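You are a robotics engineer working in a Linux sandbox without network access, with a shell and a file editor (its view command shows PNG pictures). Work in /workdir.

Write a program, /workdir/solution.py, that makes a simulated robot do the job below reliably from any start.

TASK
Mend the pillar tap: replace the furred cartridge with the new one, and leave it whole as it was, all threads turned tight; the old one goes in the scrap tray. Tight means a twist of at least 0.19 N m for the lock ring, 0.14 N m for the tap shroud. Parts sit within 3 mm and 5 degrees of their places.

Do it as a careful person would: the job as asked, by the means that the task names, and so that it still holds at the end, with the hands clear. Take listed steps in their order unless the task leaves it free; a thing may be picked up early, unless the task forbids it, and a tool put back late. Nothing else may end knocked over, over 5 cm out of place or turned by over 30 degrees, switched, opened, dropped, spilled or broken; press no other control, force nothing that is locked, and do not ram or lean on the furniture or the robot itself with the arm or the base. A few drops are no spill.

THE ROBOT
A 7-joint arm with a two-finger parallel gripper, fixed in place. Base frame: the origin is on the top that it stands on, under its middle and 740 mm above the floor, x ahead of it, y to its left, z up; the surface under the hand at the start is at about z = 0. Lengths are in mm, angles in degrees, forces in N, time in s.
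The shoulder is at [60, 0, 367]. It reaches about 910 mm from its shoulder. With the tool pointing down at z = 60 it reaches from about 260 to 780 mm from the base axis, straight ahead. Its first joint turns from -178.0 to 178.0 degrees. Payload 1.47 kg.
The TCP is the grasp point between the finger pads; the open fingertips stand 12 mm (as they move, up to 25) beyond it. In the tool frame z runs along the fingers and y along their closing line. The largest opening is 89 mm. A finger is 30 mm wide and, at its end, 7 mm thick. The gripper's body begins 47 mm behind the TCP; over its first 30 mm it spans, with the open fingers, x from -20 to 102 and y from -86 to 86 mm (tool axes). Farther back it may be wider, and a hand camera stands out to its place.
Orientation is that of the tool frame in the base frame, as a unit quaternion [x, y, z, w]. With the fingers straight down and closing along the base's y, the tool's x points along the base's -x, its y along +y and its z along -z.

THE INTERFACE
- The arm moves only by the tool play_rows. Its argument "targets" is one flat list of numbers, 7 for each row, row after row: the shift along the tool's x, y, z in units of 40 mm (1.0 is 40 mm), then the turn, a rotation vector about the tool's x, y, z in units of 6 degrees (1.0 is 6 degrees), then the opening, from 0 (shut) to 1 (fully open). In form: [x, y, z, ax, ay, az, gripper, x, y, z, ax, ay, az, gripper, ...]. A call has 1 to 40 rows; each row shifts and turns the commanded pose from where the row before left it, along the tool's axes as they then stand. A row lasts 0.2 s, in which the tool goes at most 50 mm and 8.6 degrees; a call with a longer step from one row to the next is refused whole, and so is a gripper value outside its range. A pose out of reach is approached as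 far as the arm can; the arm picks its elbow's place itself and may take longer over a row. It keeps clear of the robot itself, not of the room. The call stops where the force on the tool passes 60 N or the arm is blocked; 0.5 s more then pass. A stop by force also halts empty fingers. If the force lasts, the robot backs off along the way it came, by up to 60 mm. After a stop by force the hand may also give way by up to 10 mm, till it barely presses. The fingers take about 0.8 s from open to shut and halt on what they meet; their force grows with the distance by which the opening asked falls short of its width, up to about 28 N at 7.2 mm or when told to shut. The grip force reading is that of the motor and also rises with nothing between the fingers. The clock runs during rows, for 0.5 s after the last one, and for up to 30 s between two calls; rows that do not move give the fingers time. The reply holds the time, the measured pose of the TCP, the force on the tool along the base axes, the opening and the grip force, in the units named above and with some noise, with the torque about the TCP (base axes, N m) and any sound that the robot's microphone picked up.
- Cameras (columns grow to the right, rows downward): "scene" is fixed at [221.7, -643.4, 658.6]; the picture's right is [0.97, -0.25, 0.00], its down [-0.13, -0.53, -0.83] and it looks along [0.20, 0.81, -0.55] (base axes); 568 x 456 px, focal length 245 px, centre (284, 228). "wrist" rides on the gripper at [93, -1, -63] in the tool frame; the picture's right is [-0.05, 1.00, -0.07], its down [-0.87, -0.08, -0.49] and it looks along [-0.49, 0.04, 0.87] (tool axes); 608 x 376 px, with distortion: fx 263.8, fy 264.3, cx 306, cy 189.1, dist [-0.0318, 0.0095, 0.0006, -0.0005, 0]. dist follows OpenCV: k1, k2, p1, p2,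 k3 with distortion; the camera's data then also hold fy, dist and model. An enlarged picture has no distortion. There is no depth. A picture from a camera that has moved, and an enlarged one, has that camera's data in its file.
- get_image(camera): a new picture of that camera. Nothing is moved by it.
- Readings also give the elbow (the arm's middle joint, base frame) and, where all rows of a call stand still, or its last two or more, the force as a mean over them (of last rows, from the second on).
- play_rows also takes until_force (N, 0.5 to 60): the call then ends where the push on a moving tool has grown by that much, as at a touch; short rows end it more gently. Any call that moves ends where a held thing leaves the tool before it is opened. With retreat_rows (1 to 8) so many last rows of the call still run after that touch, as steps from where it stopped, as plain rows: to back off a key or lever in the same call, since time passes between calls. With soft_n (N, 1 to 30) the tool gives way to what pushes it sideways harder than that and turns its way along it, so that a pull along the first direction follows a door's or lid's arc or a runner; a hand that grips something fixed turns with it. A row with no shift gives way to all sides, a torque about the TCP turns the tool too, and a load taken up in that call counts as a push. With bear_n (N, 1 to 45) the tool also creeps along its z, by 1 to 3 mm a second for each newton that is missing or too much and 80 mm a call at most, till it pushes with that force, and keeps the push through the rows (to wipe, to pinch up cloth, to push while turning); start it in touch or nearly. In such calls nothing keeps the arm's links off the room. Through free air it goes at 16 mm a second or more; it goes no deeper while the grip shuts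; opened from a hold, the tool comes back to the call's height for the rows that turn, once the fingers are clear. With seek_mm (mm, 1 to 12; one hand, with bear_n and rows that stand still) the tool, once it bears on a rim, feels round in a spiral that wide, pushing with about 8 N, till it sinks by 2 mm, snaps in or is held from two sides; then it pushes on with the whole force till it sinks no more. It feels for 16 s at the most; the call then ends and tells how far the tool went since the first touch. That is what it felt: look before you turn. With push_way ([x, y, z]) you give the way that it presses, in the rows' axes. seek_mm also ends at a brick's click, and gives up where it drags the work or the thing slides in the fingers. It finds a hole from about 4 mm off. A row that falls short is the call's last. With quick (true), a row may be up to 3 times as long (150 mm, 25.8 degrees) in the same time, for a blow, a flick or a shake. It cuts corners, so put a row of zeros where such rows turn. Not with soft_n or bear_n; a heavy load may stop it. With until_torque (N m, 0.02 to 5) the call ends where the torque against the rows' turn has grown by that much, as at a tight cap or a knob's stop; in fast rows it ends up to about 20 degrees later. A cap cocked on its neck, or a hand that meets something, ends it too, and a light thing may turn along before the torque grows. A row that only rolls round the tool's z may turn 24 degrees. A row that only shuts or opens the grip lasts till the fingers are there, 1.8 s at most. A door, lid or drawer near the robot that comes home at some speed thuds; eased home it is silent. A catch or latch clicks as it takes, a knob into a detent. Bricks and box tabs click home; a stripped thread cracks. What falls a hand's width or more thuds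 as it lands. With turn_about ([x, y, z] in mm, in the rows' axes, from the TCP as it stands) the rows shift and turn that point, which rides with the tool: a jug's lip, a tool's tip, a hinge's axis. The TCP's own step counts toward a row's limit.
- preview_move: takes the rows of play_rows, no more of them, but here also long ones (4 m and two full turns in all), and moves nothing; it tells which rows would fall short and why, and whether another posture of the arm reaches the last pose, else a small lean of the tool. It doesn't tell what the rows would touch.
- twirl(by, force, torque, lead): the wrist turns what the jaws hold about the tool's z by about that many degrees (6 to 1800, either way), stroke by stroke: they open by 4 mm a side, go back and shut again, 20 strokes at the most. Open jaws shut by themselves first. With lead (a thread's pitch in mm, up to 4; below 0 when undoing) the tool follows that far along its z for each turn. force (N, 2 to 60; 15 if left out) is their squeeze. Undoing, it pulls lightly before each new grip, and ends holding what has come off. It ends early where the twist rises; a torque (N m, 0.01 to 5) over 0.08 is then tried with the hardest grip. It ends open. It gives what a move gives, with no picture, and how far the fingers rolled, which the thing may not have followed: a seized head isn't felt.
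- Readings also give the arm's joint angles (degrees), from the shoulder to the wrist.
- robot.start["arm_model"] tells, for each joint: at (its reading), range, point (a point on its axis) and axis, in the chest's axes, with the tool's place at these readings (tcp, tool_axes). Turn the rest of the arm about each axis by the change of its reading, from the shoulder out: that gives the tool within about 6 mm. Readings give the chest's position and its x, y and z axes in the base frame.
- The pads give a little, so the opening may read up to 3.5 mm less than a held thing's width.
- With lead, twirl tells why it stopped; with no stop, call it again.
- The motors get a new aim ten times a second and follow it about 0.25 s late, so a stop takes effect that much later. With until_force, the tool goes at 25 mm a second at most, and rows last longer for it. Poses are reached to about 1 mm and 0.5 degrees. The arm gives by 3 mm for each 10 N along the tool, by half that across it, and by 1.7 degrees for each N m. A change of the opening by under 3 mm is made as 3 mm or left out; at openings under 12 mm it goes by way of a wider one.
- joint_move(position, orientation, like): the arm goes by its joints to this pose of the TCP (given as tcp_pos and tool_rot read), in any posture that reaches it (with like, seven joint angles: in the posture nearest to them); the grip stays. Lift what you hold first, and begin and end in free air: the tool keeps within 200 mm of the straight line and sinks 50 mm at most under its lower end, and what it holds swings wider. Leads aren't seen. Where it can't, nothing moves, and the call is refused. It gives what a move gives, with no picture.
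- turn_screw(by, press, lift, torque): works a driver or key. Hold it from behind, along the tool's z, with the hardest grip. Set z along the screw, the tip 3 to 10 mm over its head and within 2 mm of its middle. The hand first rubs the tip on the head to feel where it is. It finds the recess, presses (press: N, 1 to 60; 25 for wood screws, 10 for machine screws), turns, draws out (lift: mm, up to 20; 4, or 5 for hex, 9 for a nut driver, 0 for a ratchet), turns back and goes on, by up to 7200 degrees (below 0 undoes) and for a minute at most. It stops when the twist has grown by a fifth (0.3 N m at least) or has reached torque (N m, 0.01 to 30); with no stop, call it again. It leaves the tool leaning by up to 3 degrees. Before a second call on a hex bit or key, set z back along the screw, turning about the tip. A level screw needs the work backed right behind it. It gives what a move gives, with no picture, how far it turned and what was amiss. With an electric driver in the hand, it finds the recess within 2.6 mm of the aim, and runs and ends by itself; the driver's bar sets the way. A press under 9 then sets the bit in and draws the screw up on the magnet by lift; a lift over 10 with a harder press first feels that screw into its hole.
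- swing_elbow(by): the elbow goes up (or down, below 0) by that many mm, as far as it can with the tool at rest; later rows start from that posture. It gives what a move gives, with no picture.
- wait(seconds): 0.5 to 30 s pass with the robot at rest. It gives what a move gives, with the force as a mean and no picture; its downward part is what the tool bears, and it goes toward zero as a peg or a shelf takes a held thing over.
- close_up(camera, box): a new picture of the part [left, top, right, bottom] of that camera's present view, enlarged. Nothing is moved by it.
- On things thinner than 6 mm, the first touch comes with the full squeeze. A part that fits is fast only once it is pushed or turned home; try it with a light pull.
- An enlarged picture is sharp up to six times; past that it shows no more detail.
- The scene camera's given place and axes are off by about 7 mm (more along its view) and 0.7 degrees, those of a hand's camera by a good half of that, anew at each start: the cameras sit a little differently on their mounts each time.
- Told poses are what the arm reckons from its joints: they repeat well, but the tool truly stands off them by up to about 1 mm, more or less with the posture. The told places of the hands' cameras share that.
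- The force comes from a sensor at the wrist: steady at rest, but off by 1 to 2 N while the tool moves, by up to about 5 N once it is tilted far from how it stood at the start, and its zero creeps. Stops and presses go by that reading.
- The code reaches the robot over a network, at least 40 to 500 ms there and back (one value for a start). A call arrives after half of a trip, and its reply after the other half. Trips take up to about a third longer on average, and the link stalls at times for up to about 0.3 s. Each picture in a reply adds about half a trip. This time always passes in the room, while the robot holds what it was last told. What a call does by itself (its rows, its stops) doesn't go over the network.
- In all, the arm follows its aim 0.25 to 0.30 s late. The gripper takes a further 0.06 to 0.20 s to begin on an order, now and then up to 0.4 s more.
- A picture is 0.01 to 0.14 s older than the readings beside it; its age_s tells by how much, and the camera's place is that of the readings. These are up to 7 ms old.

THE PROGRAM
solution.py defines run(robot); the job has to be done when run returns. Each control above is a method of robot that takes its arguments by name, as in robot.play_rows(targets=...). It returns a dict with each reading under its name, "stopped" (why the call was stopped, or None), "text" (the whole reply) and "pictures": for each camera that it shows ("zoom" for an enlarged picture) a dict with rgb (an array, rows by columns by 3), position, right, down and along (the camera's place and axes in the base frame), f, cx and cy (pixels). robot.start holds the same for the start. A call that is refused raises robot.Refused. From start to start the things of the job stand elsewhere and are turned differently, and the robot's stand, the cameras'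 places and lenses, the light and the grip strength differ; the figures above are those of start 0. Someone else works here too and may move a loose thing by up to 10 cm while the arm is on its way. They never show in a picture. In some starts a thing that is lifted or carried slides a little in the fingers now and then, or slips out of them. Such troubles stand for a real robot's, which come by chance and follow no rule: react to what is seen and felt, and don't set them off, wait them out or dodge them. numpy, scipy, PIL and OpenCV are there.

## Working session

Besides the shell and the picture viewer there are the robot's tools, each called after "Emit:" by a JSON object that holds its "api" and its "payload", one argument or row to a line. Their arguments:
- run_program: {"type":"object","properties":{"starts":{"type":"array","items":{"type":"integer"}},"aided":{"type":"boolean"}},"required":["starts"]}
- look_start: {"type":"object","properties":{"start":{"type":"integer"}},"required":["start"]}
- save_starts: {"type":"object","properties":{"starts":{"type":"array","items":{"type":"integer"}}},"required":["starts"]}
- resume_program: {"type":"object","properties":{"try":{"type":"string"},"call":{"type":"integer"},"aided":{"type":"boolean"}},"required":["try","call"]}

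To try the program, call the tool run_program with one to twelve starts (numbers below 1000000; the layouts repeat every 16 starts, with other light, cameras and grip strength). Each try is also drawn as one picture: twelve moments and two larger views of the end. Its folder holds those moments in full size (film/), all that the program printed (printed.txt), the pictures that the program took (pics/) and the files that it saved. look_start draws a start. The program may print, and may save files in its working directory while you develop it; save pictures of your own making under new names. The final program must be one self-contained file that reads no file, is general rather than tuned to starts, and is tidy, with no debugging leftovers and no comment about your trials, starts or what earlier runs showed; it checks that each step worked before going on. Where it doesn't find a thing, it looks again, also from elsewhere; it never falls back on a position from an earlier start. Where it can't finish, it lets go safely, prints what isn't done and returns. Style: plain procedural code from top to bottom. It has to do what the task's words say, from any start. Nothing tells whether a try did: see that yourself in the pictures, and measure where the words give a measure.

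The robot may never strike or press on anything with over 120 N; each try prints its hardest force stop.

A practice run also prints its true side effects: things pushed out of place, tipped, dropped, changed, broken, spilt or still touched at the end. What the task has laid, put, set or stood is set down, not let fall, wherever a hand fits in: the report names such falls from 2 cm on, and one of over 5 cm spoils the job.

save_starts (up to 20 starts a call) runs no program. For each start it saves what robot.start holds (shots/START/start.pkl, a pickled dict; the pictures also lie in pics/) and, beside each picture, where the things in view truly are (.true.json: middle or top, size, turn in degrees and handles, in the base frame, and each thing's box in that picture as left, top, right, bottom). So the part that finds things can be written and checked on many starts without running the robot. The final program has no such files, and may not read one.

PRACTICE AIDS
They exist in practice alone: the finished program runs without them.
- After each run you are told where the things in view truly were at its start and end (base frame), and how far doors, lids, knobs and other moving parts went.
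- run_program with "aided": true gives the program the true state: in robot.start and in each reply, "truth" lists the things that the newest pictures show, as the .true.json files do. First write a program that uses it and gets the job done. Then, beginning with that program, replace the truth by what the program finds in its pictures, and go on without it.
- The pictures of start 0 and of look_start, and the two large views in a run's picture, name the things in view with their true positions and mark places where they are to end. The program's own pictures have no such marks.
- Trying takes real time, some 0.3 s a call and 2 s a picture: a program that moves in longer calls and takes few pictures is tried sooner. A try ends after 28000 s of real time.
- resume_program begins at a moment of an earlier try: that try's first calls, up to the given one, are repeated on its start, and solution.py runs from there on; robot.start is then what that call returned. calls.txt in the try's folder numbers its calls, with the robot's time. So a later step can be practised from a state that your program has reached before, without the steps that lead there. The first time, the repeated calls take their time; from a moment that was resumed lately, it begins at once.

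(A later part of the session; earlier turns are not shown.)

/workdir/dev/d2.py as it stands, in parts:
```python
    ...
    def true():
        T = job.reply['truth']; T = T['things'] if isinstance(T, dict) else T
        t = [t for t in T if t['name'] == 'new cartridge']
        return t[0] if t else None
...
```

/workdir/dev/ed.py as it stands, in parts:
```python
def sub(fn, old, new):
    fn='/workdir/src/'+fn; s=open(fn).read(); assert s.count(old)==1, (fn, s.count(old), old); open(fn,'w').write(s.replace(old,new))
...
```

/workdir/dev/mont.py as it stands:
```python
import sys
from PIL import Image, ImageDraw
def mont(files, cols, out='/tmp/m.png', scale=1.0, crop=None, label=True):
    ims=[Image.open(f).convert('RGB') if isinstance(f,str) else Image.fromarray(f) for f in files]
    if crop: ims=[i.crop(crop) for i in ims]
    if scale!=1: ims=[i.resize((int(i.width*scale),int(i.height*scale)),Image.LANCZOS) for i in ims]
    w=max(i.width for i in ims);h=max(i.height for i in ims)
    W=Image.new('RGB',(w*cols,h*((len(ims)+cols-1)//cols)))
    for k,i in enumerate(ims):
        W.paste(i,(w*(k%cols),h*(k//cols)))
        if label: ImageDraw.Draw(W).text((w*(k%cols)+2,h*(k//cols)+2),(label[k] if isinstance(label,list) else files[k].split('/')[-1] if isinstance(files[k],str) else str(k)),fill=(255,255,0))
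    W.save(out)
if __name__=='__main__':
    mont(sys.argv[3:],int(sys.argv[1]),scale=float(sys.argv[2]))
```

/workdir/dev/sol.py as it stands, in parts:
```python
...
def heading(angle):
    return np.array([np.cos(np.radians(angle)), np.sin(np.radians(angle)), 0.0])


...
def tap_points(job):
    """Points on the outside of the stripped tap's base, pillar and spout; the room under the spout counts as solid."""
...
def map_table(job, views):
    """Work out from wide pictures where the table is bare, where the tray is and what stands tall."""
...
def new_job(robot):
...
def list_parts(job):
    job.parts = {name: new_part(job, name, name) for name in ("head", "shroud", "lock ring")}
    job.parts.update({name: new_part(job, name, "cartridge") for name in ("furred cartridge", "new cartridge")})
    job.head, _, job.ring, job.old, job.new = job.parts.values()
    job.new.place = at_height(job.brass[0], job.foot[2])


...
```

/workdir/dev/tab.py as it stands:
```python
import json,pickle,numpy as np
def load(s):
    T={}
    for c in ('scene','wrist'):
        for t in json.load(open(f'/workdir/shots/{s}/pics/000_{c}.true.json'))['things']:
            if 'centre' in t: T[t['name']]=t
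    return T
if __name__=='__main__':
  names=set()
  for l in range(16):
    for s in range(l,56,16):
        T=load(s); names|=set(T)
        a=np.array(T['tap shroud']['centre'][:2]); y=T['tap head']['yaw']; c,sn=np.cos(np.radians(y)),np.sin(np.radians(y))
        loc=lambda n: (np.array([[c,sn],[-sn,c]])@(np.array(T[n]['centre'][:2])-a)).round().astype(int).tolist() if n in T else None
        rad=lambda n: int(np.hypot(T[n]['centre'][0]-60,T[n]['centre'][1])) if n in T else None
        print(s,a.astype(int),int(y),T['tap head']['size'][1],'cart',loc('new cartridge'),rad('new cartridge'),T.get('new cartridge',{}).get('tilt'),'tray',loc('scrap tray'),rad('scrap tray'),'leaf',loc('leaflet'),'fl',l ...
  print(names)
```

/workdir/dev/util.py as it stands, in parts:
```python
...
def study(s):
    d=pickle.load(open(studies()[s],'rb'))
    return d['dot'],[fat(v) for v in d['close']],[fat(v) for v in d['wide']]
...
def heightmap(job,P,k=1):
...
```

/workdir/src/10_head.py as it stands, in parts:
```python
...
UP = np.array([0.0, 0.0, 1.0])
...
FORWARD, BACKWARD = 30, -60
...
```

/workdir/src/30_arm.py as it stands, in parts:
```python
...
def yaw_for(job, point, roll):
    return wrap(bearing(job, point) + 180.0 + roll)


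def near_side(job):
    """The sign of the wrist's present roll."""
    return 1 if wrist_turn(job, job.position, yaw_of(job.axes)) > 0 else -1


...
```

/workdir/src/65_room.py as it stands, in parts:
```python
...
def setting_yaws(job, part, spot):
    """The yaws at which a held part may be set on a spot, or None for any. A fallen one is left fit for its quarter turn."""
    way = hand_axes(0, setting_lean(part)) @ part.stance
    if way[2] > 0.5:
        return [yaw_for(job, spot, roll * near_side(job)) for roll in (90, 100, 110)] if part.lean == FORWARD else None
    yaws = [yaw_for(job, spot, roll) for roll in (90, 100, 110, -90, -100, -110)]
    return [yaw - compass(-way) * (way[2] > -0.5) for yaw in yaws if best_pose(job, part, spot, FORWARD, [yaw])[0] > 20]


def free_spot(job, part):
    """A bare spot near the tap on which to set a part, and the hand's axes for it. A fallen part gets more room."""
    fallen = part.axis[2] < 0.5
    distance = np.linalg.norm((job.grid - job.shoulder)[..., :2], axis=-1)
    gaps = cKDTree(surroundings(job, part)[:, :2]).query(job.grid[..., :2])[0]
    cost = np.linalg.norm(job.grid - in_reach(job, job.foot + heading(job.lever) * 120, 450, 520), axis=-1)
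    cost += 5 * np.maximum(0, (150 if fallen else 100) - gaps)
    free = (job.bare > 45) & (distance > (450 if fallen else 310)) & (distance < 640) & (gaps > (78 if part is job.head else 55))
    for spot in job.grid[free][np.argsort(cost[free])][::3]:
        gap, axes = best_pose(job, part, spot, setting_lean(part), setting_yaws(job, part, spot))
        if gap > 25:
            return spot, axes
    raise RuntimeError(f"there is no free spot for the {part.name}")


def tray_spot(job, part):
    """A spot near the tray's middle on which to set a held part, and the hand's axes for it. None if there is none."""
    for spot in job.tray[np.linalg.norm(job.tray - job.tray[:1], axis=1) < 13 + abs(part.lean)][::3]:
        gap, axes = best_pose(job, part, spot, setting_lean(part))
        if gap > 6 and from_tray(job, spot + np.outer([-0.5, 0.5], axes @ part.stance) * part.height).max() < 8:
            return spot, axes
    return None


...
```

```bash
cd /workdir && cat src/60_map.py src/70_parts.py
```

```text
# ---------------------------------------------------------------- the table and what stands on it

def table_grid(job, middle, reach, step):
    offsets = np.arange(-reach, reach + step / 2, step)
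    return at_height(middle, job.foot[2]) + np.stack(np.meshgrid(offsets, offsets, 0.0, indexing="ij"), -1)[:, :, 0]


def votes(views, masks, points):
    """In how many of the views each point shows inside that view's mask."""
    total = np.zeros(points.shape[:-1])
    for view, mask in zip(views, masks):
        pixels = project(view, points)
        total += sample(mask.astype(np.float32), pixels) * within(view, pixels)
    return total


def is_red(tint, grey, wood):
    tint, wood = tint - grey, wood - grey
    return tint[..., 0] > max(0.36, wood[0] + 0.16) - 0.55 * np.minimum(tint[..., 1], 0)


def sort_colours(job, view):
    """Mark a wide picture's wood, brass and red, and what is bright enough to be judged."""
    pixels = project(view, [job.foot + heading(job.lever + angle) * radius
                            for angle in range(-100, 101, 5) for radius in range(90, 220, 10)])
    pixels = pixels[within(view, pixels)]
    wood = np.median(sample(view.tint, pixels), 0)
    view.lit = view.light.max(-1) > np.median(sample(view.light[..., 1], pixels)) - 0.65
    grey = np.median(view.tint[view.lit & (view.tint @ wood < 0.6 * wood @ wood)], 0)
    view.colours, view.red = (grey, wood), is_red(view.tint, grey, wood)
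    tint, wood = view.tint - grey, wood - grey
    depth, hue = tint @ wood / (wood @ wood), tint @ unit(wood[::-1] * [-1, 1])
    patches, _ = ndimage.label(view.lit & (np.abs(hue) < 0.05 + 0.035 * depth) & (depth > 0.5) & (depth < 2.0))
    view.wood = (np.bincount(patches.ravel()) > 2500)[patches] & (patches > 0)
    view.brass = (tint[..., 1] < 1.25 * wood[1] - 0.22) & (tint[..., 0] < 0.1 - 0.55 * tint[..., 1])


def tap_points(job):
    """Points on the outside of the stripped tap's base, pillar and spout; the room under the spout counts as solid."""
    points = np.moveaxis(np.mgrid[-132:133:2.0, -132:133:2.0, 1:132:2.0], 0, -1)
    radius, z = np.linalg.norm(points[..., :2], axis=-1), points[..., 2]
    front, side = np.abs(points @ heading(job.lever)), np.abs(points @ heading(job.lever + 90))
    along, across = points @ heading(job.spout), np.abs(points @ heading(job.spout + 90))
    base = (front < 42) & (side < 62) & (z < 44) | (front < 48) & (side < 80) & (z < 10)
    pillar = (radius < 24) & (z < 112) | (radius < 20) & (z < 121) | (radius < 16)
    solid = base | pillar | (along > 0) & (along < 128) & (across < 16.5) & (z < 102)
    return job.foot + points[solid & ~ndimage.binary_erosion(solid) & ((z > 98) | (z % 6 == 1))] * job.scale


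def find_tray(job, views):
    """Places on the floor of the red tray, the middle first, and points on its wall. There are none if it does not show."""
    grid = table_grid(job, job.foot, 460, 4.0)
    red, wood = (votes(views, [getattr(view, mask) for view in views], grid + UP * 18) for mask in ("red", "wood"))
    patches, _ = ndimage.label(ndimage.binary_fill_holes((red > 1.5) & (red > wood)))
    inside = ndimage.distance_transform_edt(patches > 0) * 4.0
    if inside.max() < 26:
        return np.zeros((2, 0, 3))
    tray = patches == patches.flat[inside.argmax()]
    floor = grid[tray & (inside > 24)] + UP * 4
    wall = np.concatenate([grid[tray & (inside < 5)] + UP * z for z in (8, 16, 24)])
    return floor[np.argsort(np.linalg.norm(floor - grid[tray].mean(0), axis=1))], wall


def from_tray(job, points):
    """How far points are from the inner part of the tray's floor."""
    return cKDTree(job.tray[:, :2]).query(points[..., :2])[0]


def brass_places(job, views):
    """Places where something slim and of brass may stand, the likeliest first."""
    grid, masks = table_grid(job, job.foot, 440, 4.0), [view.brass for view in views]
    score = sum(votes(views, masks, grid + UP * z) for z in (6, 16, 26, 36, 46)) / 5
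    score = ndimage.gaussian_filter(score, 0.8) - 2 * ndimage.uniform_filter(score, 19)
    peaks = (score == ndimage.maximum_filter(score, 11)) & (score > 0.5)
    return grid[peaks][np.argsort(-score[peaks])]


def map_table(job, views):
    """Work out from wide pictures where the table is bare, where the tray is and what stands tall."""
    for view in views:
        sort_colours(job, view)
    job.grid = table_grid(job, job.foot, 480, 10.0)
    cells = job.grid[:, :, None] + UP * np.arange(0, 290, 10.0)[:, None]
    wood = votes(views, [view.wood for view in views], cells)
    other = votes(views, [view.lit & ~view.wood for view in views], cells)
    job.bare = ndimage.distance_transform_edt(wood[:, :, 0] > 1.5) * 10.0
    hull = cv2.convexHull(np.argwhere(job.bare.T > 0).astype(np.int32))
    off_front = (cv2.fillConvexPoly(np.zeros(job.bare.shape), hull, 1) == 0) & ((job.grid - job.foot) @ heading(job.lever) > 0)
    covered = (job.bare < 15) & ~ndimage.binary_dilation(off_front, iterations=4) & (np.linalg.norm(job.grid - job.foot, axis=-1) > 95)
    lumps, _ = ndimage.label((wood < 0.5) & (other > 1.5) & covered[..., None])
    standing = np.isin(lumps, lumps[:, :, :3]) & (np.bincount(lumps.ravel()) > 60)[lumps] & (lumps > 0)
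    standing &= ndimage.binary_dilation(standing[:, :, 8:].any(-1))[..., None]
    clutter = cells[standing & ~ndimage.binary_erosion(standing)]
    job.brass = brass_places(job, views)
    job.tray, job.tray_wall = find_tray(job, views)
    job.clutter = clutter[from_tray(job, clutter) > 45]


def survey_again(job):
    """Map the table anew, from the stations of the first survey. Tall things may have shifted, but none are new. Gives the pictures."""
    rise(job, job.top[2] + 200)
    if job.held is None:
        job.opening = FULL_OPENING
    known, views = cKDTree(job.clutter[:, :2]), list(go_round(job, job.survey_middle))
    map_table(job, views)
    if not len(job.tray):
        map_table(job, views + list(go_round(job, job.top + UP * 30, BETWEEN_STATIONS)))
    job.clutter = job.clutter[known.query(job.clutter[:, :2])[0] < 100]
    return views


def resting(job, points):
    """The places under points on which a thing would rest: the table, the tray's floor or the tap's base."""
    offsets = (points - job.foot) / job.scale
    on_base = (np.abs(offsets @ heading(job.lever)) < 41) & (np.abs(offsets @ heading(job.lever + 90)) < 61)
    level = job.foot[2] + 43 * job.scale * on_base + 4 * (from_tray(job, points) < 22)
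    return np.concatenate([points[..., :2], np.expand_dims(level, -1)], -1)


def changed_places(job):
    """The places where something has turned up since the first survey, the plainest first."""
    views = survey_again(job)
    grid, score = resting(job, table_grid(job, job.foot, 480, 3.0)), 0
    for view in views:
        first = min(job.survey, key=lambda old: np.linalg.norm(old.position - view.position))
        now, then = project(view, grid + UP * 12), project(first, grid + UP * 12)
        seen = within(view, now, 14) & within(first, then, 14)
        change = sample(view.shade, now) - sample(first.shade, then)
        change = np.linalg.norm(change - np.median(change[seen], 0), axis=-1)
        score = score + seen * (change > 0.2) * sample(np.float32(view.brass | ~(view.wood | view.red)), now)
    score = ndimage.uniform_filter(score, 5)
    peaks = (score == ndimage.maximum_filter(score, 17)) & (score > 1.2)
    open_table = cKDTree(np.concatenate([job.grid[job.bare > 0], job.tray, [job.foot]])[:, :2])
    places = []
    for place in grid[peaks][np.argsort(-score[peaks])]:
        if open_table.query(place[:2])[0] < 60 and all(np.linalg.norm((place - other)[:2]) > 30 for other in places + [job.foot]):
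            places.append(place)
    return places


# ---------------------------------------------------------------- seeing the parts

def use_hold(part, hold, lean=0, way=UP):
    """Choose where the fingers take a part and how they lean. Its top points the given way when the hand's yaw is zero."""
    (part.width, part.pinch, part.aside), part.lean, part.stance = hold, lean, way @ hand_axes(0, lean)
    part.grip, part.opening = part.pinch + tip_length(part.width) - 5, part.width + (13 if way[2] else 8)


def new_part(job, name, shape):
    part = SimpleNamespace(**{key: np.multiply(value, job.scale) for key, value in SHAPES[shape].items()})
    part.name, part.tight, part.seat = name, SHAPES[shape]["tight"], job.foot + UP * part.seat
    part.place, part.axis, part.lever, part.attempts = part.seat, UP, job.lever, []
    part.radius, part.height = part.body[:, 0].max(), part.body[-1, 2]
    use_hold(part, part.holds[0])
    return part


def foot_of(part, place, axis):
    """The foot of a part that stands, lies or is upturned with its middle over a place."""
    return place + UP * (part.height / 2 if abs(axis[2]) > 0.5 else part.radius) - axis * part.height / 2


def outline(part, place, axis, eye):
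    """Points on the edges that a round part shows to an eye, and the directions across these edges as it sees them."""
    foot = foot_of(part, place, axis)
    side = unit(np.cross(axis, eye - foot))
    points, along = [], []
    for radius, z in part.rims:
        angles = np.linspace(0, 2 * np.pi, int(8 + radius), endpoint=False)[:, None]
        out = np.cross(side, axis) * np.cos(angles) + side * np.sin(angles)
        points.append(foot + axis * z + out * radius)
        along.append(np.cross(axis, out))
    for radius, low, high in part.body:
        for out in (side, -side):
            points.append(foot + axis * np.arange(low + 2, high - 1, 4)[:, None] + out * radius)
            along.append(np.tile(axis, (len(points[-1]), 1)))
    points, along = np.concatenate(points), np.concatenate(along)
    sight = unit(eye - points)
    path = (points - foot)[:, None] + sight[:, None] * np.geomspace(1, 60, 14)[:, None]
    height, distance = path @ axis, np.linalg.norm(np.cross(path, axis), axis=-1)
    hidden = np.any([(distance < radius - 0.2) & (height > low) & (height < high) for radius, low, high in part.body], (0, 2))
    return points[~hidden], unit(np.cross(along, sight))[~hidden]


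def likeness(views, part, places, axis, gap):
    """How well a part's outline meets the pictures' edges, for each of some places."""
    total, middle = 0, places.mean(0)
    for view in views:
        points, across = outline(part, middle, axis, view.position)
        total = total + edge_strength(view, points + (places - middle)[:, None], across, gap).mean(1)
    return total / len(views)


def best_fit(views, part, places, axes, gap):
    """The best of some places and axes for a part: (likeness, place, axis)."""
    places = places.reshape(-1, 3)
    scores = np.array([likeness(views, part, places, axis, gap) for axis in axes])
    axis, place = np.unravel_index(scores.argmax(), scores.shape)
    return scores.max(), places[place], axes[axis]


def fit_loose(job, views, part, near):
    """How a part rests near a place, be it upright, upturned or on its side: (likeness, place, axis)."""
    sideways, fits = [heading(angle) for angle in range(0, 360, 9)], []
    for axes in [[UP], sideways[:20], sideways[20:]] + [[-UP]] * len(part.upturned):
        place = near
        for reach, step, gap, turn in ((24, 2.0, 1.4, 3), (2, 0.5, 0.8, 1), (0.6, 0.15, 0.5, 0)):
            _, place, axis = fit = best_fit(views, part, resting(job, table_grid(job, place, reach, step)), axes, gap)
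            axes = [turned(UP * turn * k) @ axis for k in range(-2, 3)][:len(axes)]
        fits.append(fit)
    return max(fits, key=lambda fit: fit[0])


def fit_on_tap(views, part):
    """How high a part sits on the tap: (likeness, place, axis)."""
    _, place, _ = best_fit(views, part, part.seat + np.mgrid[-6:7:1.5, -6:7:1.5, -1:37:1.0].T, [UP], 1.0)
    return best_fit(views, part, place + np.mgrid[-1:1.1:0.25, -1:1.1:0.25, -1.5:1.6:0.25].T, [UP], 0.5)


def sight_part(job, part, near):
    """Look at a place from three sides for a part. Gives its likeness, place, axis and lever there."""
    middle = part.seat + UP * part.height if on_tap(job, near) else resting(job, near) + UP * 18
    poses, views = [], []
    for roll in near_side(job) * np.arange(150, -151, -30):
        spot = lookout_for(job, near) - heading(yaw_for(job, near, roll)) * 25
        poses.append((spot, hand_axes(yaw_for(job, spot, roll))))
    poses = [pose for pose in poses if in_sight(job, part, middle, *pose)] or poses
    for share in (0.1, 0.5, 0.9):
        travel(job, *poses[int(share * len(poses))])
        play(job, rest(1))
        views.append(look_closely(job, middle, 65))
    score, place, axis = fit_on_tap(views, part) if on_tap(job, near) else fit_loose(job, views, part, near)
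    top = foot_of(part, place, axis) + axis * part.rims[-1, 1]
    dotted = any(np.linalg.norm(dot - top) < 8 for view in views for dot, _ in blue_dots(view, top[2]))
    if axis[2] > 0.5 and dotted != (part is job.head):
        score *= 0.75
    if not on_tap(job, near) and min(np.linalg.norm(other.place - place) for other in others(job, part)) < 15:
        score = 0.0
    return score, place, axis, lever_direction(job, views, top, axis) if part is job.head else 0.0


def locate(job, part):
    """Find a part: where it was last, else on the tap or wherever the table has changed."""
    sightings = [sight_part(job, part, part.place)]
    if sightings[0][0] < SURE_LIKENESS:
        places = changed_places(job) + list(job.brass[:3] if part is job.new else [])
        places = [place for place in places if 190 < np.linalg.norm((place - job.shoulder)[:2]) < 850]
        places.sort(key=lambda place: any(np.linalg.norm(other.place - place) < 30 for other in others(job, part)))
        for place in places[:2] + [job.foot] + places[2:10]:
            sightings.append(sight_part(job, part, place))
            if sightings[-1][0] >= SURE_LIKENESS:
                break
    sightings = [sighting for sighting in sightings if sighting[0] >= LEAST_LIKENESS]
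    require(sightings, f"the {part.name} is not to be seen")
    _, part.place, part.axis, part.lever = max(sightings, key=lambda sighting: sighting[0] - 0.1 * sum(
        np.linalg.norm(sighting[1] - place) < 15 for place, _ in part.attempts))


def still_there(job, part):
    """Whether a part still shows where it was found, as far as the camera can tell from here."""
    if not in_sight(job, part, part.place + UP * part.radius, job.position, job.axes):
        return True
    view = look_closely(job, part.place + UP * part.radius, 50)
    score, place, _ = best_fit([view], part, part.place + np.mgrid[-8:8.1:0.5, -8:8.1:0.5, 0:1].T, [part.axis], 0.6)
    return score > LEAST_LIKENESS and np.linalg.norm(place - part.place) < 3


def tray_shows(job, spot):
    """Whether the tray's red shows all round a spot."""
    view = look_closely(job, spot, 50)
    pixels = project(view, [spot + heading(angle) * 19 for angle in range(0, 360, 10)])
    return is_red(sample(view.tint, pixels), *np.median([old.colours for old in job.survey], 0)).mean() > 0.6
```

```bash
cd /workdir && cat dev/t2.py dev/build.sh dev/ed.py dev/log.py dev/drop.py dev/ev.sh dev/lg.sh; ls runs | tail -30
```

```text
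from util import *
import time
for st in sorted(studies()):
    dot,close,wide=study(st); T=load(st); h=T['tap head']
    s=(h['foot_top_z'][1]-T['new cartridge']['foot_top_z'][0])/179.6
    job=new_job(SimpleNamespace(start=pickle.load(open(f'shots/{st}/start.pkl','rb'))))
    job.top,job.scale,job.foot=dot,s,dot-UP*179.6*s
    job.lever=h['yaw']-90; job.spout=job.lever+50; job.cruise=job.foot[2]+245; job.tap=tap_points(job)
    map_table(job,wide); list_parts(job); out=[]
    for n in ('head','shroud','lock ring'):
        p=job.parts[n]; sp,ax=free_spot(job,p); p.place=sp; p.lever=yaw_of(ax)+180; out.append('%d/%d'%(bearing(job,sp),np.linalg.norm((sp-job.shoulder)[:2])))
    p=job.old; choose_hold(job,p); sp,ax=tray_spot(job,p); p.place=sp; out.append('old %d %d off %d'%(p.lean,p.pinch,np.linalg.norm((sp-job.tray[0])[:2])))
    p=job.new; ax=choose_hold(job,p); out.append('new %d %d %d gap %d'%(p.lean,p.pinch,p.aside,room(job,obstacles(job,p.place,p),grip_point(p,p.place,ax),ax,p.opening)))
    p.axis=heading(0)
    for lean,turn in ((0,180),(0,0),(-32,0),(0,90),(FORWARD,180)):
        use_hold(p,p.lying[0],lean,heading(turn)); t0=time.time()
        try: sp,ax=free_spot(job,p); out.append('%d/%d'%(bearing(job,sp),np.linalg.norm((sp-job.shoulder)[:2]))+('(%ds)'%(time.time()-t0) if time.time()-t0>2 else ''))
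        except RuntimeError: out.append('NONE')
    print(st,*out)
#!/bin/bash
# build.sh [extra dev files appended]
cd /workdir; cat src/*.py > dev/sol.py; cat src/*.py "$@" > solution.py
def sub(fn, old, new):
    fn='/workdir/src/'+fn; s=open(fn).read(); assert s.count(old)==1, (fn, s.count(old), old); open(fn,'w').write(s.replace(old,new))
def func(fn, name, new):
    import re
    fn='/workdir/src/'+fn; s=open(fn).read(); m=re.search(r'^def %s\(.*?(?=\n\n\n|\Z)'%name, s, re.S|re.M); assert m,name
    s=s[:m.start()]+new.strip('\n')+s[m.end():]
    open(fn,'w').write(s if s.endswith('\n') else s+'\n')


import pickle, sys, functools
np.set_printoptions(suppress=True)
_L = dict(f=open('log.txt', 'w'), job=None, n=0, truth={}, last={})
def slim(v):
    return dict(rgb=cv2.imencode('.png', v.rgb)[1], f=v.f, centre=v.centre, told_position=v.told_position, told_axes=v.told_axes, position=v.position, axes=v.axes)
def _w(*a):
    print(*a, file=_L['f'], flush=True)
_NAMES = {'head': 'tap head', 'shroud': 'tap shroud'}
_take_in = take_in
def take_in(job, reply):
    _take_in(job, reply); _L['job'] = job
    st = []; f = sys._getframe(1)
    while f and f.f_code.co_name != 'run':
        if f.f_code.co_name not in ('play', 'wrapped'): st.append(f.f_code.co_name)
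        f = f.f_back
    ch = []
    T = reply.get('truth', [])
    for t in (T['things'] if isinstance(T, dict) else T):
        if 'centre' in t:
            key = (t['centre'], t['yaw'], t['tilt'])
            _L['truth'][t['name']] = t
            if _L['last'].get(t['name']) != key:
                d = (np.array(t['centre']) - job.position) @ job.axes
                ch.append('%s %s y%d t%d%s' % (t['name'], [int(v) for v in t['centre']], t['yaw'], t['tilt'], ' in(%.0f,%.0f,%.0f)' % tuple(d) if np.linalg.norm(d) < 60 else ''))
            _L['last'][t['name']] = key
    _w('#%d %.0f' % (_L['n'], reply['t']), '>'.join(st[::-1]), 'p', job.position.tolist(), 'y%.1f' % wrap(yaw_of(job.axes)), 'F', job.force.round(1).tolist(), 'T', job.twist, 'J', [int(v) for v in np.array(reply['joint angles'])[[0, 1, 2, 4, 5, 6]]], 'w', job.width, reply.get('heard', ''), (reply.get('stopped') or '')[:70], '|', '; '.join(ch))
class _Robot:
    def __init__(self, r): self.r = r; self.start = r.start; self.Refused = r.Refused
    def __getattr__(self, name):
        def call(**kw):
            _L['n'] += 1
            return getattr(self.r, name)(**kw)
        return call
_L['views'] = []
_look_closely = look_closely
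def look_closely(*a):
    v = _look_closely(*a); _L['views'] = _L['views'][-2:] + [v]; return v
def _true(part):
    return _L['truth'].get(_NAMES.get(part.name, part.name), {})
def _state(job):
    return dict(scale=job.scale, foot=job.foot, lever=job.lever, spout=job.spout, tray=job.tray, top=job.top, shoulder=job.shoulder, camera=job.camera, cruise=job.cruise)
_sight_part = sight_part
def sight_part(job, part, near):
    out = _sight_part(job, part, near); t = _true(part)
    _w('SIGHT', part.name, np.round(near), '-> %.2f' % out[0], 'TAP %s' % np.round(out[1] - part.seat, 2) if on_tap(job, near) else np.round(out[1], 1), np.round(out[2], 2), 'lever %.1f' % wrap(out[3] - job.lever) if part is job.head else '', 'true', t.get('centre'), t.get('yaw'), t.get('tilt'))
    pickle.dump(dict(views=[slim(v) for v in _L['views']], name=part.name, out=out, near=near, job=_state(job), truth=dict(_L['truth'])), open('sight%04d.pkl' % _L['n'], 'wb'))
    return out
_survey_again = survey_again
def survey_again(job):
    views = _survey_again(job)
    pickle.dump(dict(views=[slim(v) for v in views], first=[slim(v) for v in job.survey], job=_state(job), truth=dict(_L['truth'])), open('survey%04d.pkl' % _L['n'], 'wb'))
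    return views
def _trace(name):
    f = globals()[name]
    def wrapped(job, *a):
        out = f(job, *a); _w(name.upper(), getattr(a[0], 'name', '') if a else '', np.round(np.array(out, float), 1).tolist() if name != 'choose_hold' else (a[0].lean, round(a[0].pinch), round(wrist_turn(job, a[0].place, yaw_of(out))))); return out
    globals()[name] = wrapped
for _n in ('slid', 'still_there', 'tray_shows', 'changed_places', 'choose_hold', 'lower_on', 'tighten'): _trace(_n)
_best_fit = best_fit
def best_fit(views, *a):
    out = _best_fit(views, *a)
    if len(views) == 1: _w('LAST LOOK %.2f' % out[0], np.round(out[1] - a[0].place, 1))
    return out
_run = run
def run(robot):
    try:
        _run(_Robot(robot))
    except Exception as e:
        import traceback
        print('FAILED', repr(e), [f.name for f in traceback.extract_tb(e.__traceback__)][2:], traceback.extract_tb(e.__traceback__)[-1].lineno)


_D = dict(rng=None, left=None, done=set())
_play = play
def play(job, steps, **options):
    if _D['rng'] is None:
        _D['rng'] = np.random.default_rng(int(abs(job.camera.f) * 1000) + SEED)
    part, rng = job.held, _D['rng']
    st = []; f = sys._getframe(1)
    while f: st.append(f.f_code.co_name); f = f.f_back
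    if part is None or options or not ('travel' in st or 'rise' in st):
        if part is None: _D['left'] = None
        return _play(job, steps, **options)
    key = (part.name, bool(on_tap(job, job.new.place)))
    if key not in _D['done']:
        _D['done'].add(key)
        if rng.random() < PDROP[part.name]:
            _D['left'] = rng.uniform(10, 170) if on_tap(job, part.place) else rng.uniform(40, 280)
    if _D['left'] is not None:
        for k, s in enumerate(steps):
            _D['left'] -= np.linalg.norm(s[:3])
            if _D['left'] < 0:
                _D['left'] = None
                _play(job, steps[:k + 1]); job.held = None
                job.opening = part.width + 5; p0 = job.position
                _play(job, (steps[k + 1:] + rest(4))[:4]); job.opening = 0; _play(job, rest(6)); look(job); _play(job, rest(1))
                t = _true(part); _w('DROP', part.name, (p0 - job.foot).round(), '->', (np.array(t.get('centre', job.foot)) - job.foot).round(), t.get('tilt'))
                job.held = part
                return _play(job, rest(1))
    return _play(job, steps)
SEED = 1
PDROP = {'head': 0.0, 'shroud': 0.0, 'lock ring': 0.0, 'furred cartridge': 0.6, 'new cartridge': 1.0}
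#!/bin/bash
# ev.sh rundir [pattern]: event lines with the call number
awk '/^#/{n=$1} !/^#/{print n, $0}' /workdir/runs/$1/log.txt | grep -E "${2:-.}" | sed -E 's/ +/ /g; s/\[0\. 0\. 1\.\]/UP/; s/\. / /g; s/\.\]/]/g; s/\.0([],])/\1/g; s/\[ /[/g' | cut -c1-170
#!/bin/bash
# lg.sh rundir from to
awk -v a=$2 -v b=$3 '/^#/{n=substr($1,2)+0} n>=a&&n<=b' /workdir/runs/$1/log.txt | sed -E 's/^(#[0-9]+) [0-9]+ carry>/\1 /; s/>shift//; s/grasp>grasp/grasp/; s/ +/ /g; s/, /,/g; s/stopped in row [0-9]+: the (force|torque)[^|]*/STOP /' | { if [ -z "$4" ]; then sed -E 's/ J \[[^]]*\]//'; else cat; fi; } | cut -c1-190
029_start8
030_start48
030_start49
030_start50
030_start51
030_start53
030_start54
031_start53
032_start1
032_start11
032_start13
032_start2
032_start53
032_start8
033_start0
033_start1
033_start10
033_start13
033_start6
033_start8
034_start0
034_start48
034_start51
034_start8
035_start14
035_start15
035_start4
035_start5
035_start6
035_start9
```

```bash
cd /workdir && cat > dev/t.py <<'E'
from ed import *
sub('65_room.py', '''        return [yaw_for(job, spot, roll * near_side(job)) for roll in (90, 100, 110)] if part.lean == FORWARD else None
''', '''        return None
''')
sub('65_room.py', '''    cost += 5 * np.maximum(0, (150 if fallen else 100) - gaps)
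''', '''    cost += 5 * np.maximum(0, (150 if fallen else 100) - gaps) + 3 * np.maximum(0, job.shoulder[0] - job.grid[..., 0])
''')
E
cd dev && python t.py && cd .. && dev/build.sh && python dev/t2.py; cat dev/util.py | head -60
```

```text
0 -11/406 -11/569 -22/496 old 0 39 off 0 new 0 39 0 gap 32 -25/638 -25/638 -25/638 -25/638 -25/638
1 -4/476 -9/359 -19/473 old 0 39 off 0 new 0 39 0 gap 20 -11/638 -11/638 -11/638 -11/638 -11/638
2 -72/457 -78/333 -72/583 old 0 40 off 0 new 0 40 0 gap 38 -89/526 -89/526 -89/526 -89/526 -89/526
4 97/462 73/509 55/384 old 0 39 off 0 new -8 55 6 gap 10 23/452 23/452 23/452 23/452 23/452
5 18/442 17/566 4/361 old 0 40 off 0 new 0 57 0 gap 11 2/520 2/520 2/520 2/520 2/520
6 -15/465 -12/346 -18/588 old 0 39 off 0 new 0 39 0 gap 15 -35/453 -35/453 -35/453 -35/453 -35/453
7 -26/443 -26/568 -14/576 old 0 38 off 0 new 0 54 6 gap 9 -42/526 -42/526 -42/526 -42/526 -42/526
8 -9/494 -16/601 -12/315 old 0 38 off 0 new 0 38 0 gap 27 -28/543 -28/543 -28/543 -28/543 -28/543
11 -31/473 -40/568 -35/323 old -8 42 off 16 new 0 42 0 gap 11 -30/637 -30/637 -30/637 -52/514 -52/514
12 3/459 -5/562 -12/449 old 0 38 off 0 new -16 54 0 gap 31 0/639 4/630 4/630 0/639 -15/539
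13 -22/422 -25/555 -37/464 old 0 37 off 0 new 0 37 0 gap 35 -33/635 -33/635 -33/635 -33/635 -33/635
19 -7/447 -14/561 -23/473 old -8 37 off 0 new 0 37 0 gap 21 -4/635 -4/635 -4/635 -4/635 -24/576
25 14/480 2/535 24/335 old 0 36 off 0 new 0 36 0 gap 20 -8/450 -8/450 -8/450 -8/450 -8/450
36 97/463 73/510 55/385 old 0 39 off 0 new 8 55 -6 gap 7 104/627 104/627 104/627 104/627 31/453
42 14/464 4/552 -3/441 old -8 36 off 8 new 0 36 0 gap 24 13/636 13/636 13/636 13/636 -2/621
46 -17/432 -12/311 -23/615 old 0 40 off 0 new 0 40 0 gap 32 6/456 6/456 6/456 0/623 6/456
47 59/581 72/537 79/428 old 0 40 off 0 new 0 57 0 gap 14 86/552 86/552 86/552 78/624 86/552
import pickle,numpy as np,cv2,sys,glob,json,re
sys.path.insert(0,'/workdir/dev')
from sol import *
from mont import mont
def fat(d):
    rgb=cv2.imdecode(d['rgb'],1)
    v=as_view(dict(rgb=rgb,f=d['f'],cx=d['centre'][0]+.5,cy=d['centre'][1]+.5,position=d['told_position'],right=d['told_axes'][:,0],down=d['told_axes'][:,1],along=d['told_axes'][:,2]),np.zeros(6))
    v.position=d['position'];v.axes=d['axes'];return v
def frompic(fn,err=np.zeros(6)):
    d=json.load(open(fn.replace('.png','.json'))); d['rgb']=cv2.imread(fn)[...,::-1]
    return as_view(d,err)
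def draw(im,v,P,col=(0,255,0),k=1,line=True):
    uv=((project(v,P)+.5)*k-.5).reshape(-1,2)
    if line: cv2.polylines(im,[(uv*16).round().astype(np.int32)],False,col,1,cv2.LINE_AA,4)
    else:
        for p in uv: cv2.circle(im,tuple((p*16).round().astype(int).tolist()),12,col,-1,cv2.LINE_AA,4)
def studies():
    out={}
    for fn in sorted(glob.glob('/workdir/runs/02[1-3]_start*/study.pkl')):
        out[int(re.search(r'start(\d+)',fn)[1])]=fn
    return dict(sorted(out.items()))
def study(s):
    d=pickle.load(open(studies()[s],'rb'))
    return d['dot'],[fat(v) for v in d['close']],[fat(v) for v in d['wide']]
from tab import load
def mkjob(st):
    dot,close,wide=study(st); T=load(st); h=T['tap head']
    s=(h['foot_top_z'][1]-T['new cartridge']['foot_top_z'][0])/179.6
    job=new_job(SimpleNamespace(start=pickle.load(open(f'shots/{st}/start.pkl','rb'))))
    job.top,job.scale,job.foot=dot,s,dot-UP*179.6*s
    job.lever=h['yaw']-90; job.spout=job.lever+50
    job.cruise = job.foot[2] + 235
    job.tap, job.parts, job.head = tap_points(job), [], None
    map_table(job,wide)
    p=new_part(job,'c','cartridge'); p.place=at_height(T['new cartridge']['centre'],job.foot[2])
    return job,p
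np.set_printoptions(suppress=True,precision=2,linewidth=170)
NAMES={'head':'tap head','shroud':'tap shroud'}
def rejob(fn):
    d=pickle.load(open(fn,'rb')); job=SimpleNamespace(**d['job']); job.held=None
    job.tap=tap_points(job); job.views=[fat(v) for v in d['views']]; job.truth=d['truth']; job.d=d
    if 'first' in d:
        job.survey=[fat(v) for v in d['first']]; map_table(job,job.survey); job.first_clutter=job.clutter; b=job.brass; map_table(job,job.views); job.brass=b
    else: job.brass=[job.foot]; job.clutter=np.zeros((0,3))
    list_parts(job); return job
def heightmap(job,P,k=1):
    im=np.zeros((960,960,3),np.uint8)
    for p in P[np.argsort(P[:,2])]:
        c=cv2.applyColorMap(np.uint8([[np.clip(p[2],0,255)]]),cv2.COLORMAP_JET)[0,0][::-1].tolist()
        u=(p-job.foot)[:2]+480; cv2.rectangle(im,(int(u[0])-4,960-int(u[1])-4),(int(u[0])+4,960-int(u[1])+4),c,-1)
    for n,t in job.truth.items():
        u=(np.array(t['centre'])-job.foot)[:2]+480; cv2.circle(im,(int(u[0]),960-int(u[1])),int(min(t['size'][:2])/2),(255,255,255),1); cv2.putText(im,n[-9:],(int(u[0]),960-int(u[1])),0,.5,(255,255,255))
    return im
```

```bash
cd /workdir && ls shots/4 shots/4/pics; python -c "
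import json
for t in json.load(open('shots/4/pics/000_scene.true.json'))['things'] if isinstance(json.load(open('shots/4/pics/000_scene.true.json')),dict) else json.load(open('shots/4/pics/000_scene.true.json')):
    print({k:t[k] for k in t if k in ('name','centre','size','yaw')})
"
```

```text
shots/4:
pics
start.pkl

shots/4/pics:
000_scene.json
000_scene.png
000_scene.true.json
000_wrist.json
000_wrist.png
000_wrist.true.json
{'name': 'new cartridge', 'centre': [70.0, 599.0, 31.0], 'size': [21.0, 21.0, 64.0], 'yaw': -175.0}
{'name': 'tap shroud', 'centre': [126.0, 639.0, 126.0], 'size': [46.0, 46.0, 33.0], 'yaw': -76.0}
{'name': 'tap head', 'centre': [109.0, 634.0, 160.0], 'size': [47.0, 82.0, 34.0], 'yaw': -76.0}
{'name': 'scrap tray', 'size': [109.0, 87.0], 'yaw': -88.0}
{'name': 'scrap tray', 'centre': [126.0, 362.0, 10.0], 'size': [115.0, 93.0, 23.0], 'yaw': -88.0}
{'name': 'leaflet', 'centre': [347.0, 608.0, 129.0], 'size': [413.0, 190.0, 261.0], 'yaw': -74.0}
```

```bash
cd /workdir && cat > dev/t3.py <<'E'
from util import *
st=4
dot,close,wide=study(st); T=load(st); h=T['tap head']
s=(h['foot_top_z'][1]-T['new cartridge']['foot_top_z'][0])/179.6
job=new_job(SimpleNamespace(start=pickle.load(open(f'shots/{st}/start.pkl','rb'))))
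job.top,job.scale,job.foot=dot,s,dot-UP*179.6*s
job.lever=h['yaw']-90; job.spout=job.lever+50; job.cruise=job.foot[2]+245; job.tap=tap_points(job)
map_table(job,wide); list_parts(job); job.truth={k:v for k,v in T.items() if 'centre' in v}
im=heightmap(job,np.concatenate([job.clutter,job.tap,job.tray_wall]))
def px(p):
    u=(np.array(p)-job.foot)[:2]+480; return int(u[0]),960-int(u[1])
for p in job.grid[job.bare>0]: cv2.circle(im,px(p),1,(90,90,90),-1)
for p in job.grid[job.bare>45]: cv2.circle(im,px(p),2,(0,160,0),-1)
for b,r in ((97,462),(73,509),(55,384),(23,452),(104,627)):
    cv2.circle(im,px(job.shoulder+heading(b)*r),20,(255,0,255),2)
sc=cv2.imread('shots/4/pics/000_scene.png')[...,::-1]; sc=cv2.resize(sc,(int(568*720/456),720))
cv2.imwrite('/tmp/m.png',np.hstack([cv2.resize(im,(720,720),interpolation=cv2.INTER_AREA),sc])[...,::-1])
E
python dev/t3.py
```

```text
(no output)
```

View /tmp/m.png

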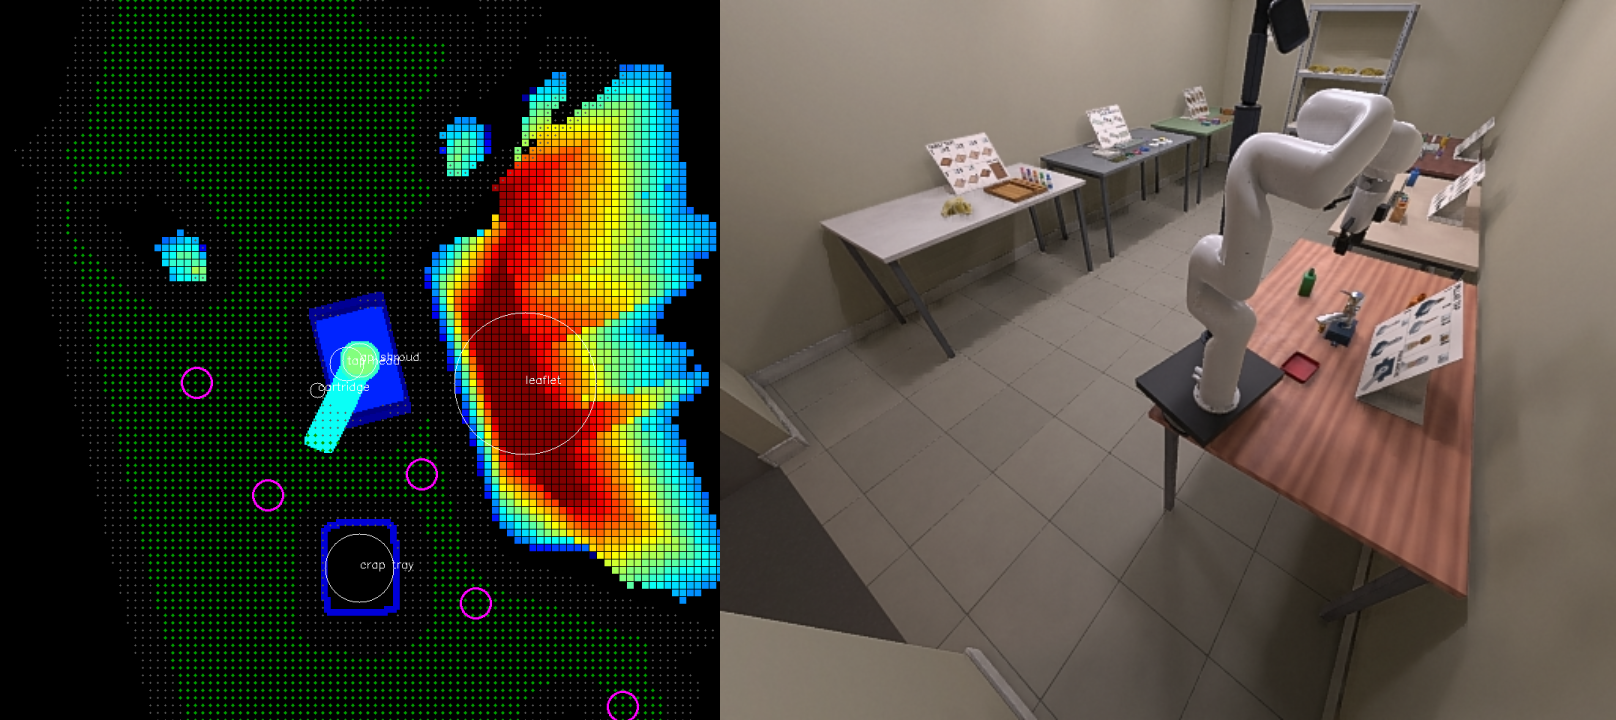

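```bash
cd /workdir && dev/build.sh dev/log.py
```

```text
(no output)
```

Emit:
{"api": "run_program", "payload": {
  "starts": [67,68,58,59,60,63],
  "aided": true
}}

```text
start 67: the program ran to its end; ended at 963 s after 491 calls; force stops 0; side effects: none; picture: runs/036_start67/film.png
truly, at the start (base frame, mm): new cartridge middle [657.0, 156.0, 31.0], turned -118.0 degrees; tap shroud middle [503.0, 98.0, 122.0], turned 159.0 degrees; tap head middle [502.0, 81.0, 155.0], turned -2.0 degrees; scrap tray top [787.0, 95.0, 4.0], turned 15.0 degrees; shampoo flask middle [382.0, -117.0, 60.0], turned -18.0 degrees; hand wash flask middle [285.0, 300.0, 60.0], turned 33.0 degrees
truly, at the end (base frame, mm): tap shroud middle [503.0, 98.0, 122.0], turned 28.0 degrees; tap head middle [503.0, 81.0, 155.0], turned -1.0 degrees; furred cartridge middle [787.0, 98.0, 34.0], turned -87.0 degrees; scrap tray top [787.0, 95.0, 4.0], turned 15.0 degrees; shampoo flask middle [382.0, -117.0, 60.0], turned -18.0 degrees; leaflet middle [604.0, 345.0, 124.0], turned -15.0 degrees; hand wash flask middle [285.0, 300.0, 60.0], turned 33.0 degrees; scrap tray middle [787.0, 95.0, 11.0], turned 15.0 degrees
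The tap is mended.

start 68: the program ran to its end; ended at 1423 s after 684 calls; force stops 0; side effects: none; picture: runs/036_start68/film.png
truly, at the start (base frame, mm): new cartridge middle [70.0, 599.0, 31.0], turned -175.0 degrees; tap shroud middle [126.0, 639.0, 126.0], turned -76.0 degrees; tap head middle [109.0, 634.0, 160.0], turned -76.0 degrees; scrap tray top [126.0, 362.0, 3.0], turned -88.0 degrees
truly, at the end (base frame, mm): tap shroud middle [126.0, 639.0, 126.0], turned 50.0 degrees; tap head middle [109.0, 635.0, 160.0], turned -77.0 degrees; furred cartridge middle [126.0, 362.0, 35.0], turned -71.0 degrees; scrap tray top [126.0, 362.0, 3.0], turned -88.0 degrees; leaflet middle [347.0, 608.0, 129.0], turned -74.0 degrees; shampoo flask middle [-109.0, 772.0, 59.0], turned -62.0 degrees; scrap tray middle [126.0, 362.0, 10.0], turned -88.0 degrees; hand wash flask middle [265.0, 924.0, 59.0], turned -84.0 degrees
Trying again, as the new cartridge slipped
Trying again, as the new cartridge slipped
The tap is mended.

start 58: the program ran to its end; ended at 924 s after 469 calls; force stops 0; side effects: none; picture: runs/036_start58/film.png
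truly, at the start (base frame, mm): new cartridge middle [405.0, 153.0, 22.0], turned 162.0 degrees; tap shroud middle [470.0, 264.0, 111.0], turned 101.0 degrees; tap head middle [474.0, 248.0, 143.0], turned 13.0 degrees; scrap tray top [742.0, 305.0, -4.0], turned 30.0 degrees; shampoo flask middle [400.0, 51.0, 52.0], turned 18.0 degrees
truly, at the end (base frame, mm): tap shroud middle [470.0, 264.0, 111.0], turned 41.0 degrees; tap head middle [474.0, 248.0, 143.0], turned 14.0 degrees; furred cartridge middle [735.0, 308.0, 26.0], turned -84.0 degrees; scrap tray top [742.0, 305.0, -4.0], turned 30.0 degrees; shampoo flask middle [400.0, 51.0, 52.0], turned 18.0 degrees; leaflet middle [496.0, 482.0, 116.0], turned 14.0 degrees; scrap tray middle [742.0, 305.0, 4.0], turned 30.0 degrees
The tap is mended.

start 59: the program ran to its end; ended at 958 s after 504 calls; force stops 0; side effects: none; picture: runs/036_start59/film.png
truly, at the start (base frame, mm): new cartridge middle [615.0, -55.0, 33.0], turned 151.0 degrees; tap shroud middle [501.0, -100.0, 135.0], turned -12.0 degrees; tap head middle [498.0, -118.0, 172.0], turned -12.0 degrees; scrap tray top [779.0, -225.0, 3.0], turned -167.0 degrees; hand wash flask middle [270.0, 151.0, 59.0], turned 10.0 degrees
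truly, at the end (base frame, mm): tap shroud middle [501.0, -100.0, 135.0], turned 97.0 degrees; tap head middle [498.0, -118.0, 172.0], turned -11.0 degrees; furred cartridge middle [766.0, -224.0, 37.0], turned -117.0 degrees; scrap tray top [779.0, -225.0, 3.0], turned -167.0 degrees; leaflet middle [655.0, 88.0, 131.0], turned -12.0 degrees; shampoo flask middle [286.0, -312.0, 59.0], turned 20.0 degrees
The tap is mended.

start 60: the program ran to its end; ended at 1159 s after 662 calls; force stops 0; side effects: none; picture: runs/036_start60/film.png
truly, at the start (base frame, mm): new cartridge middle [784.0, 215.0, 31.0], turned -107.0 degrees; tap shroud middle [499.0, 175.0, 124.0], turned -157.0 degrees; tap head middle [502.0, 158.0, 157.0], turned 12.0 degrees; scrap tray top [676.0, 237.0, 4.0], turned 121.0 degrees; leaflet middle [419.0, 461.0, 131.0], turned 8.0 degrees; shampoo flask middle [397.0, -16.0, 60.0], turned 2.0 degrees
truly, at the end (base frame, mm): new cartridge middle [784.0, 215.0, 31.0], turned -107.0 degrees; lock ring middle [498.0, -95.0, 7.0], turned 112.0 degrees; tap shroud middle [618.0, -55.0, 16.0], turned 176.0 degrees; tap head middle [536.0, 28.0, 16.0], turned 103.0 degrees; furred cartridge middle [679.0, 240.0, 35.0], turned -80.0 degrees; scrap tray top [679.0, 238.0, 4.0], turned 121.0 degrees; shampoo flask middle [397.0, -16.0, 60.0], turned 2.0 degrees
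Trying again, as the furred cartridge is not in the tray
Trying again, as the furred cartridge is not in the tray
Trying again, as the furred cartridge is not in the tray
Trying again, as the furred cartridge is not in the tray
Trying again, as the furred cartridge is not in the tray
Trying again, as the furred cartridge is not in the tray
Trying again, as the furred cartridge is not in the tray
Trying again, as the furred cartridge is not in the tray
Trying again, as the furred cartridge is not in the tray
Stopped, as the furred cartridge is not in the tray. Not done: put the furred cartridge in the scrap tray; push in the new cartridge; screw the lock ring tight; screw the shroud tight; snap on the head.

start 63: the program ran to its end; ended at 1169 s after 512 calls; force stops 0; side effects: none; picture: runs/036_start63/film.png
truly, at the start (base frame, mm): new cartridge middle [459.0, 294.0, 28.0], turned -40.0 degrees; tap shroud middle [436.0, 373.0, 127.0], turned -73.0 degrees; tap head middle [426.0, 388.0, 163.0], turned -148.0 degrees; scrap tray top [280.0, 351.0, -1.0], turned 83.0 degrees; scrap tray middle [280.0, 351.0, 7.0], turned 83.0 degrees; shampoo flask middle [422.0, 629.0, 55.0], turned -121.0 degrees
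truly, at the end (base frame, mm): tap shroud middle [436.0, 373.0, 127.0], turned -131.0 degrees; tap head middle [426.0, 388.0, 163.0], turned -148.0 degrees; furred cartridge middle [280.0, 349.0, 32.0], turned -75.0 degrees; scrap tray top [280.0, 351.0, -1.0], turned 83.0 degrees; scrap tray middle [280.0, 351.0, 7.0], turned 83.0 degrees; shampoo flask middle [422.0, 629.0, 55.0], turned -121.0 degrees; leaflet middle [466.0, 89.0, 118.0], turned -161.0 degrees; hand wash flask middle [717.0, 394.0, 55.0], turned -128.0 degrees
The tap is mended.
```

```bash
cd /workdir && dev/ev.sh 036_start60 | head -30; cat dev/see.py; grep -n "scrap tray" runs/036_start60/log.txt | cut -c1-260 | head
```

```text
#49 CHOOSE_HOLD head (0, 10, -100)
#70 CHOOSE_HOLD shroud (0, 10, -90)
#117 CHOOSE_HOLD lock ring (0, 7, -90)
#180 CHOOSE_HOLD furred cartridge (0, 38, 90)
#203 TRAY_SHOWS 1.0
#209 TRAY_SHOWS 0.0
#237 SIGHT furred cartridge [675 239 4] -> 0.55 [674 239.4 3.3] UP true [674, 239, 35] -69.0 0
#237 CHOOSE_HOLD furred cartridge (0, 38, 10)
#241 LAST LOOK 0.62 [0 0.5 0 ]
#241 STILL_THERE furred cartridge 1.0
#251 TRAY_SHOWS 1.0
#257 TRAY_SHOWS 0.0
#285 SIGHT furred cartridge [675 239 3] -> 0.55 [676 239.4 3.3] UP true [677, 239, 35] -69.0 0
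#285 CHOOSE_HOLD furred cartridge (0, 38, 10)
#289 LAST LOOK 0.62 [0.5 0.5 0 ]
#289 STILL_THERE furred cartridge 1.0
#299 TRAY_SHOWS 1.0
#305 TRAY_SHOWS 0.0
#333 SIGHT furred cartridge [675 239 3] -> 0.55 [674.5 239.2 3.3] UP true [675, 239, 35] -70.0 0
#333 CHOOSE_HOLD furred cartridge (0, 38, 10)
#337 LAST LOOK 0.62 [0.5 1 0 ]
#337 STILL_THERE furred cartridge 1.0
#347 TRAY_SHOWS 1.0
#353 TRAY_SHOWS 0.0
#381 SIGHT furred cartridge [675 239 3] -> 0.55 [674.7 239.2 3.3] UP true [675, 239, 35] -70.0 0
#381 CHOOSE_HOLD furred cartridge (0, 38, 10)
#385 LAST LOOK 0.63 [0.5 0.5 0 ]
#385 STILL_THERE furred cartridge 1.0
#395 TRAY_SHOWS 1.0
#401 TRAY_SHOWS 0.0
from util import *
ims=[];lab=[]
for a in sys.argv[1:]:
    r,n=a.split(':'); job=rejob('runs/%s/sight%04d.pkl'%(r,int(n)+1)); p=job.parts[job.d['name']]; sc,pl,ax,_=job.d['out']
    for k,v in enumerate(job.views):
        im=v.rgb.copy()
        if k==2: draw(im,v,outline(p,pl,ax,v.position)[0],line=False)
        c=np.clip(project(v,pl+UP*15).astype(int),130,[608-130,378-130]); ims.append(im[c[1]-130:c[1]+130,c[0]-130:c[0]+130]); lab.append('%s %.2f'%(a,sc))
mont(ims,6,label=lab)
3:#2 4 study>study_tap>find_dot>confirm_dot>move p [500.9, 172.1, 339.1] y-98.8 F [-0.3, 0.3, 0.3] T -0.01 J [18, 0, 2, 0, 65, -59] w 88.8   | scrap tray [676, 237, 12] y121 t0
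281:#303 564 carry>scrap>set_down>touch_down>shift p [674.9, 239.0, 61.9] y-148.7 F [0.6, 0.4, 0.9] T 0.01 J [18, 58, 4, -4, 48, -8] w 15.2  stopped in row 25: the force on the tool changed by as much as was ask | furred cartridge [675, 239, 35] y-69 t0 in(0,0
367:#399 726 carry>scrap>set_down>touch_down>shift p [674.9, 239.4, 61.7] y-148.9 F [1.0, 0.2, 0.8] T 0.01 J [19, 58, 2, -2, 48, -8] w 15.2  stopped in row 25: the force on the tool changed by as much as was ask | furred cartridge [676, 240, 35] y-70 t0 in(1,0
453:#495 886 carry>scrap>set_down>touch_down>shift p [674.9, 239.0, 62.1] y-148.6 F [1.3, 0.3, 0.8] T 0.02 J [17, 58, 5, -6, 48, -6] w 15.5  stopped in row 24: the force on the tool changed by as much as was ask | furred cartridge [675, 239, 35] y-81 t1 in(0,0
540:#592 1049 carry>scrap>set_down>touch_down>shift p [679.5, 238.7, 62.5] y-149.1 F [0.8, 0.4, 0.7] T 0.01 J [26, 59, -8, 9, 49, -14] w 15.5  stopped in row 24: the force on the tool changed by as much as was ask | furred cartridge [680, 238, 35] y-80 t1 in(0
```

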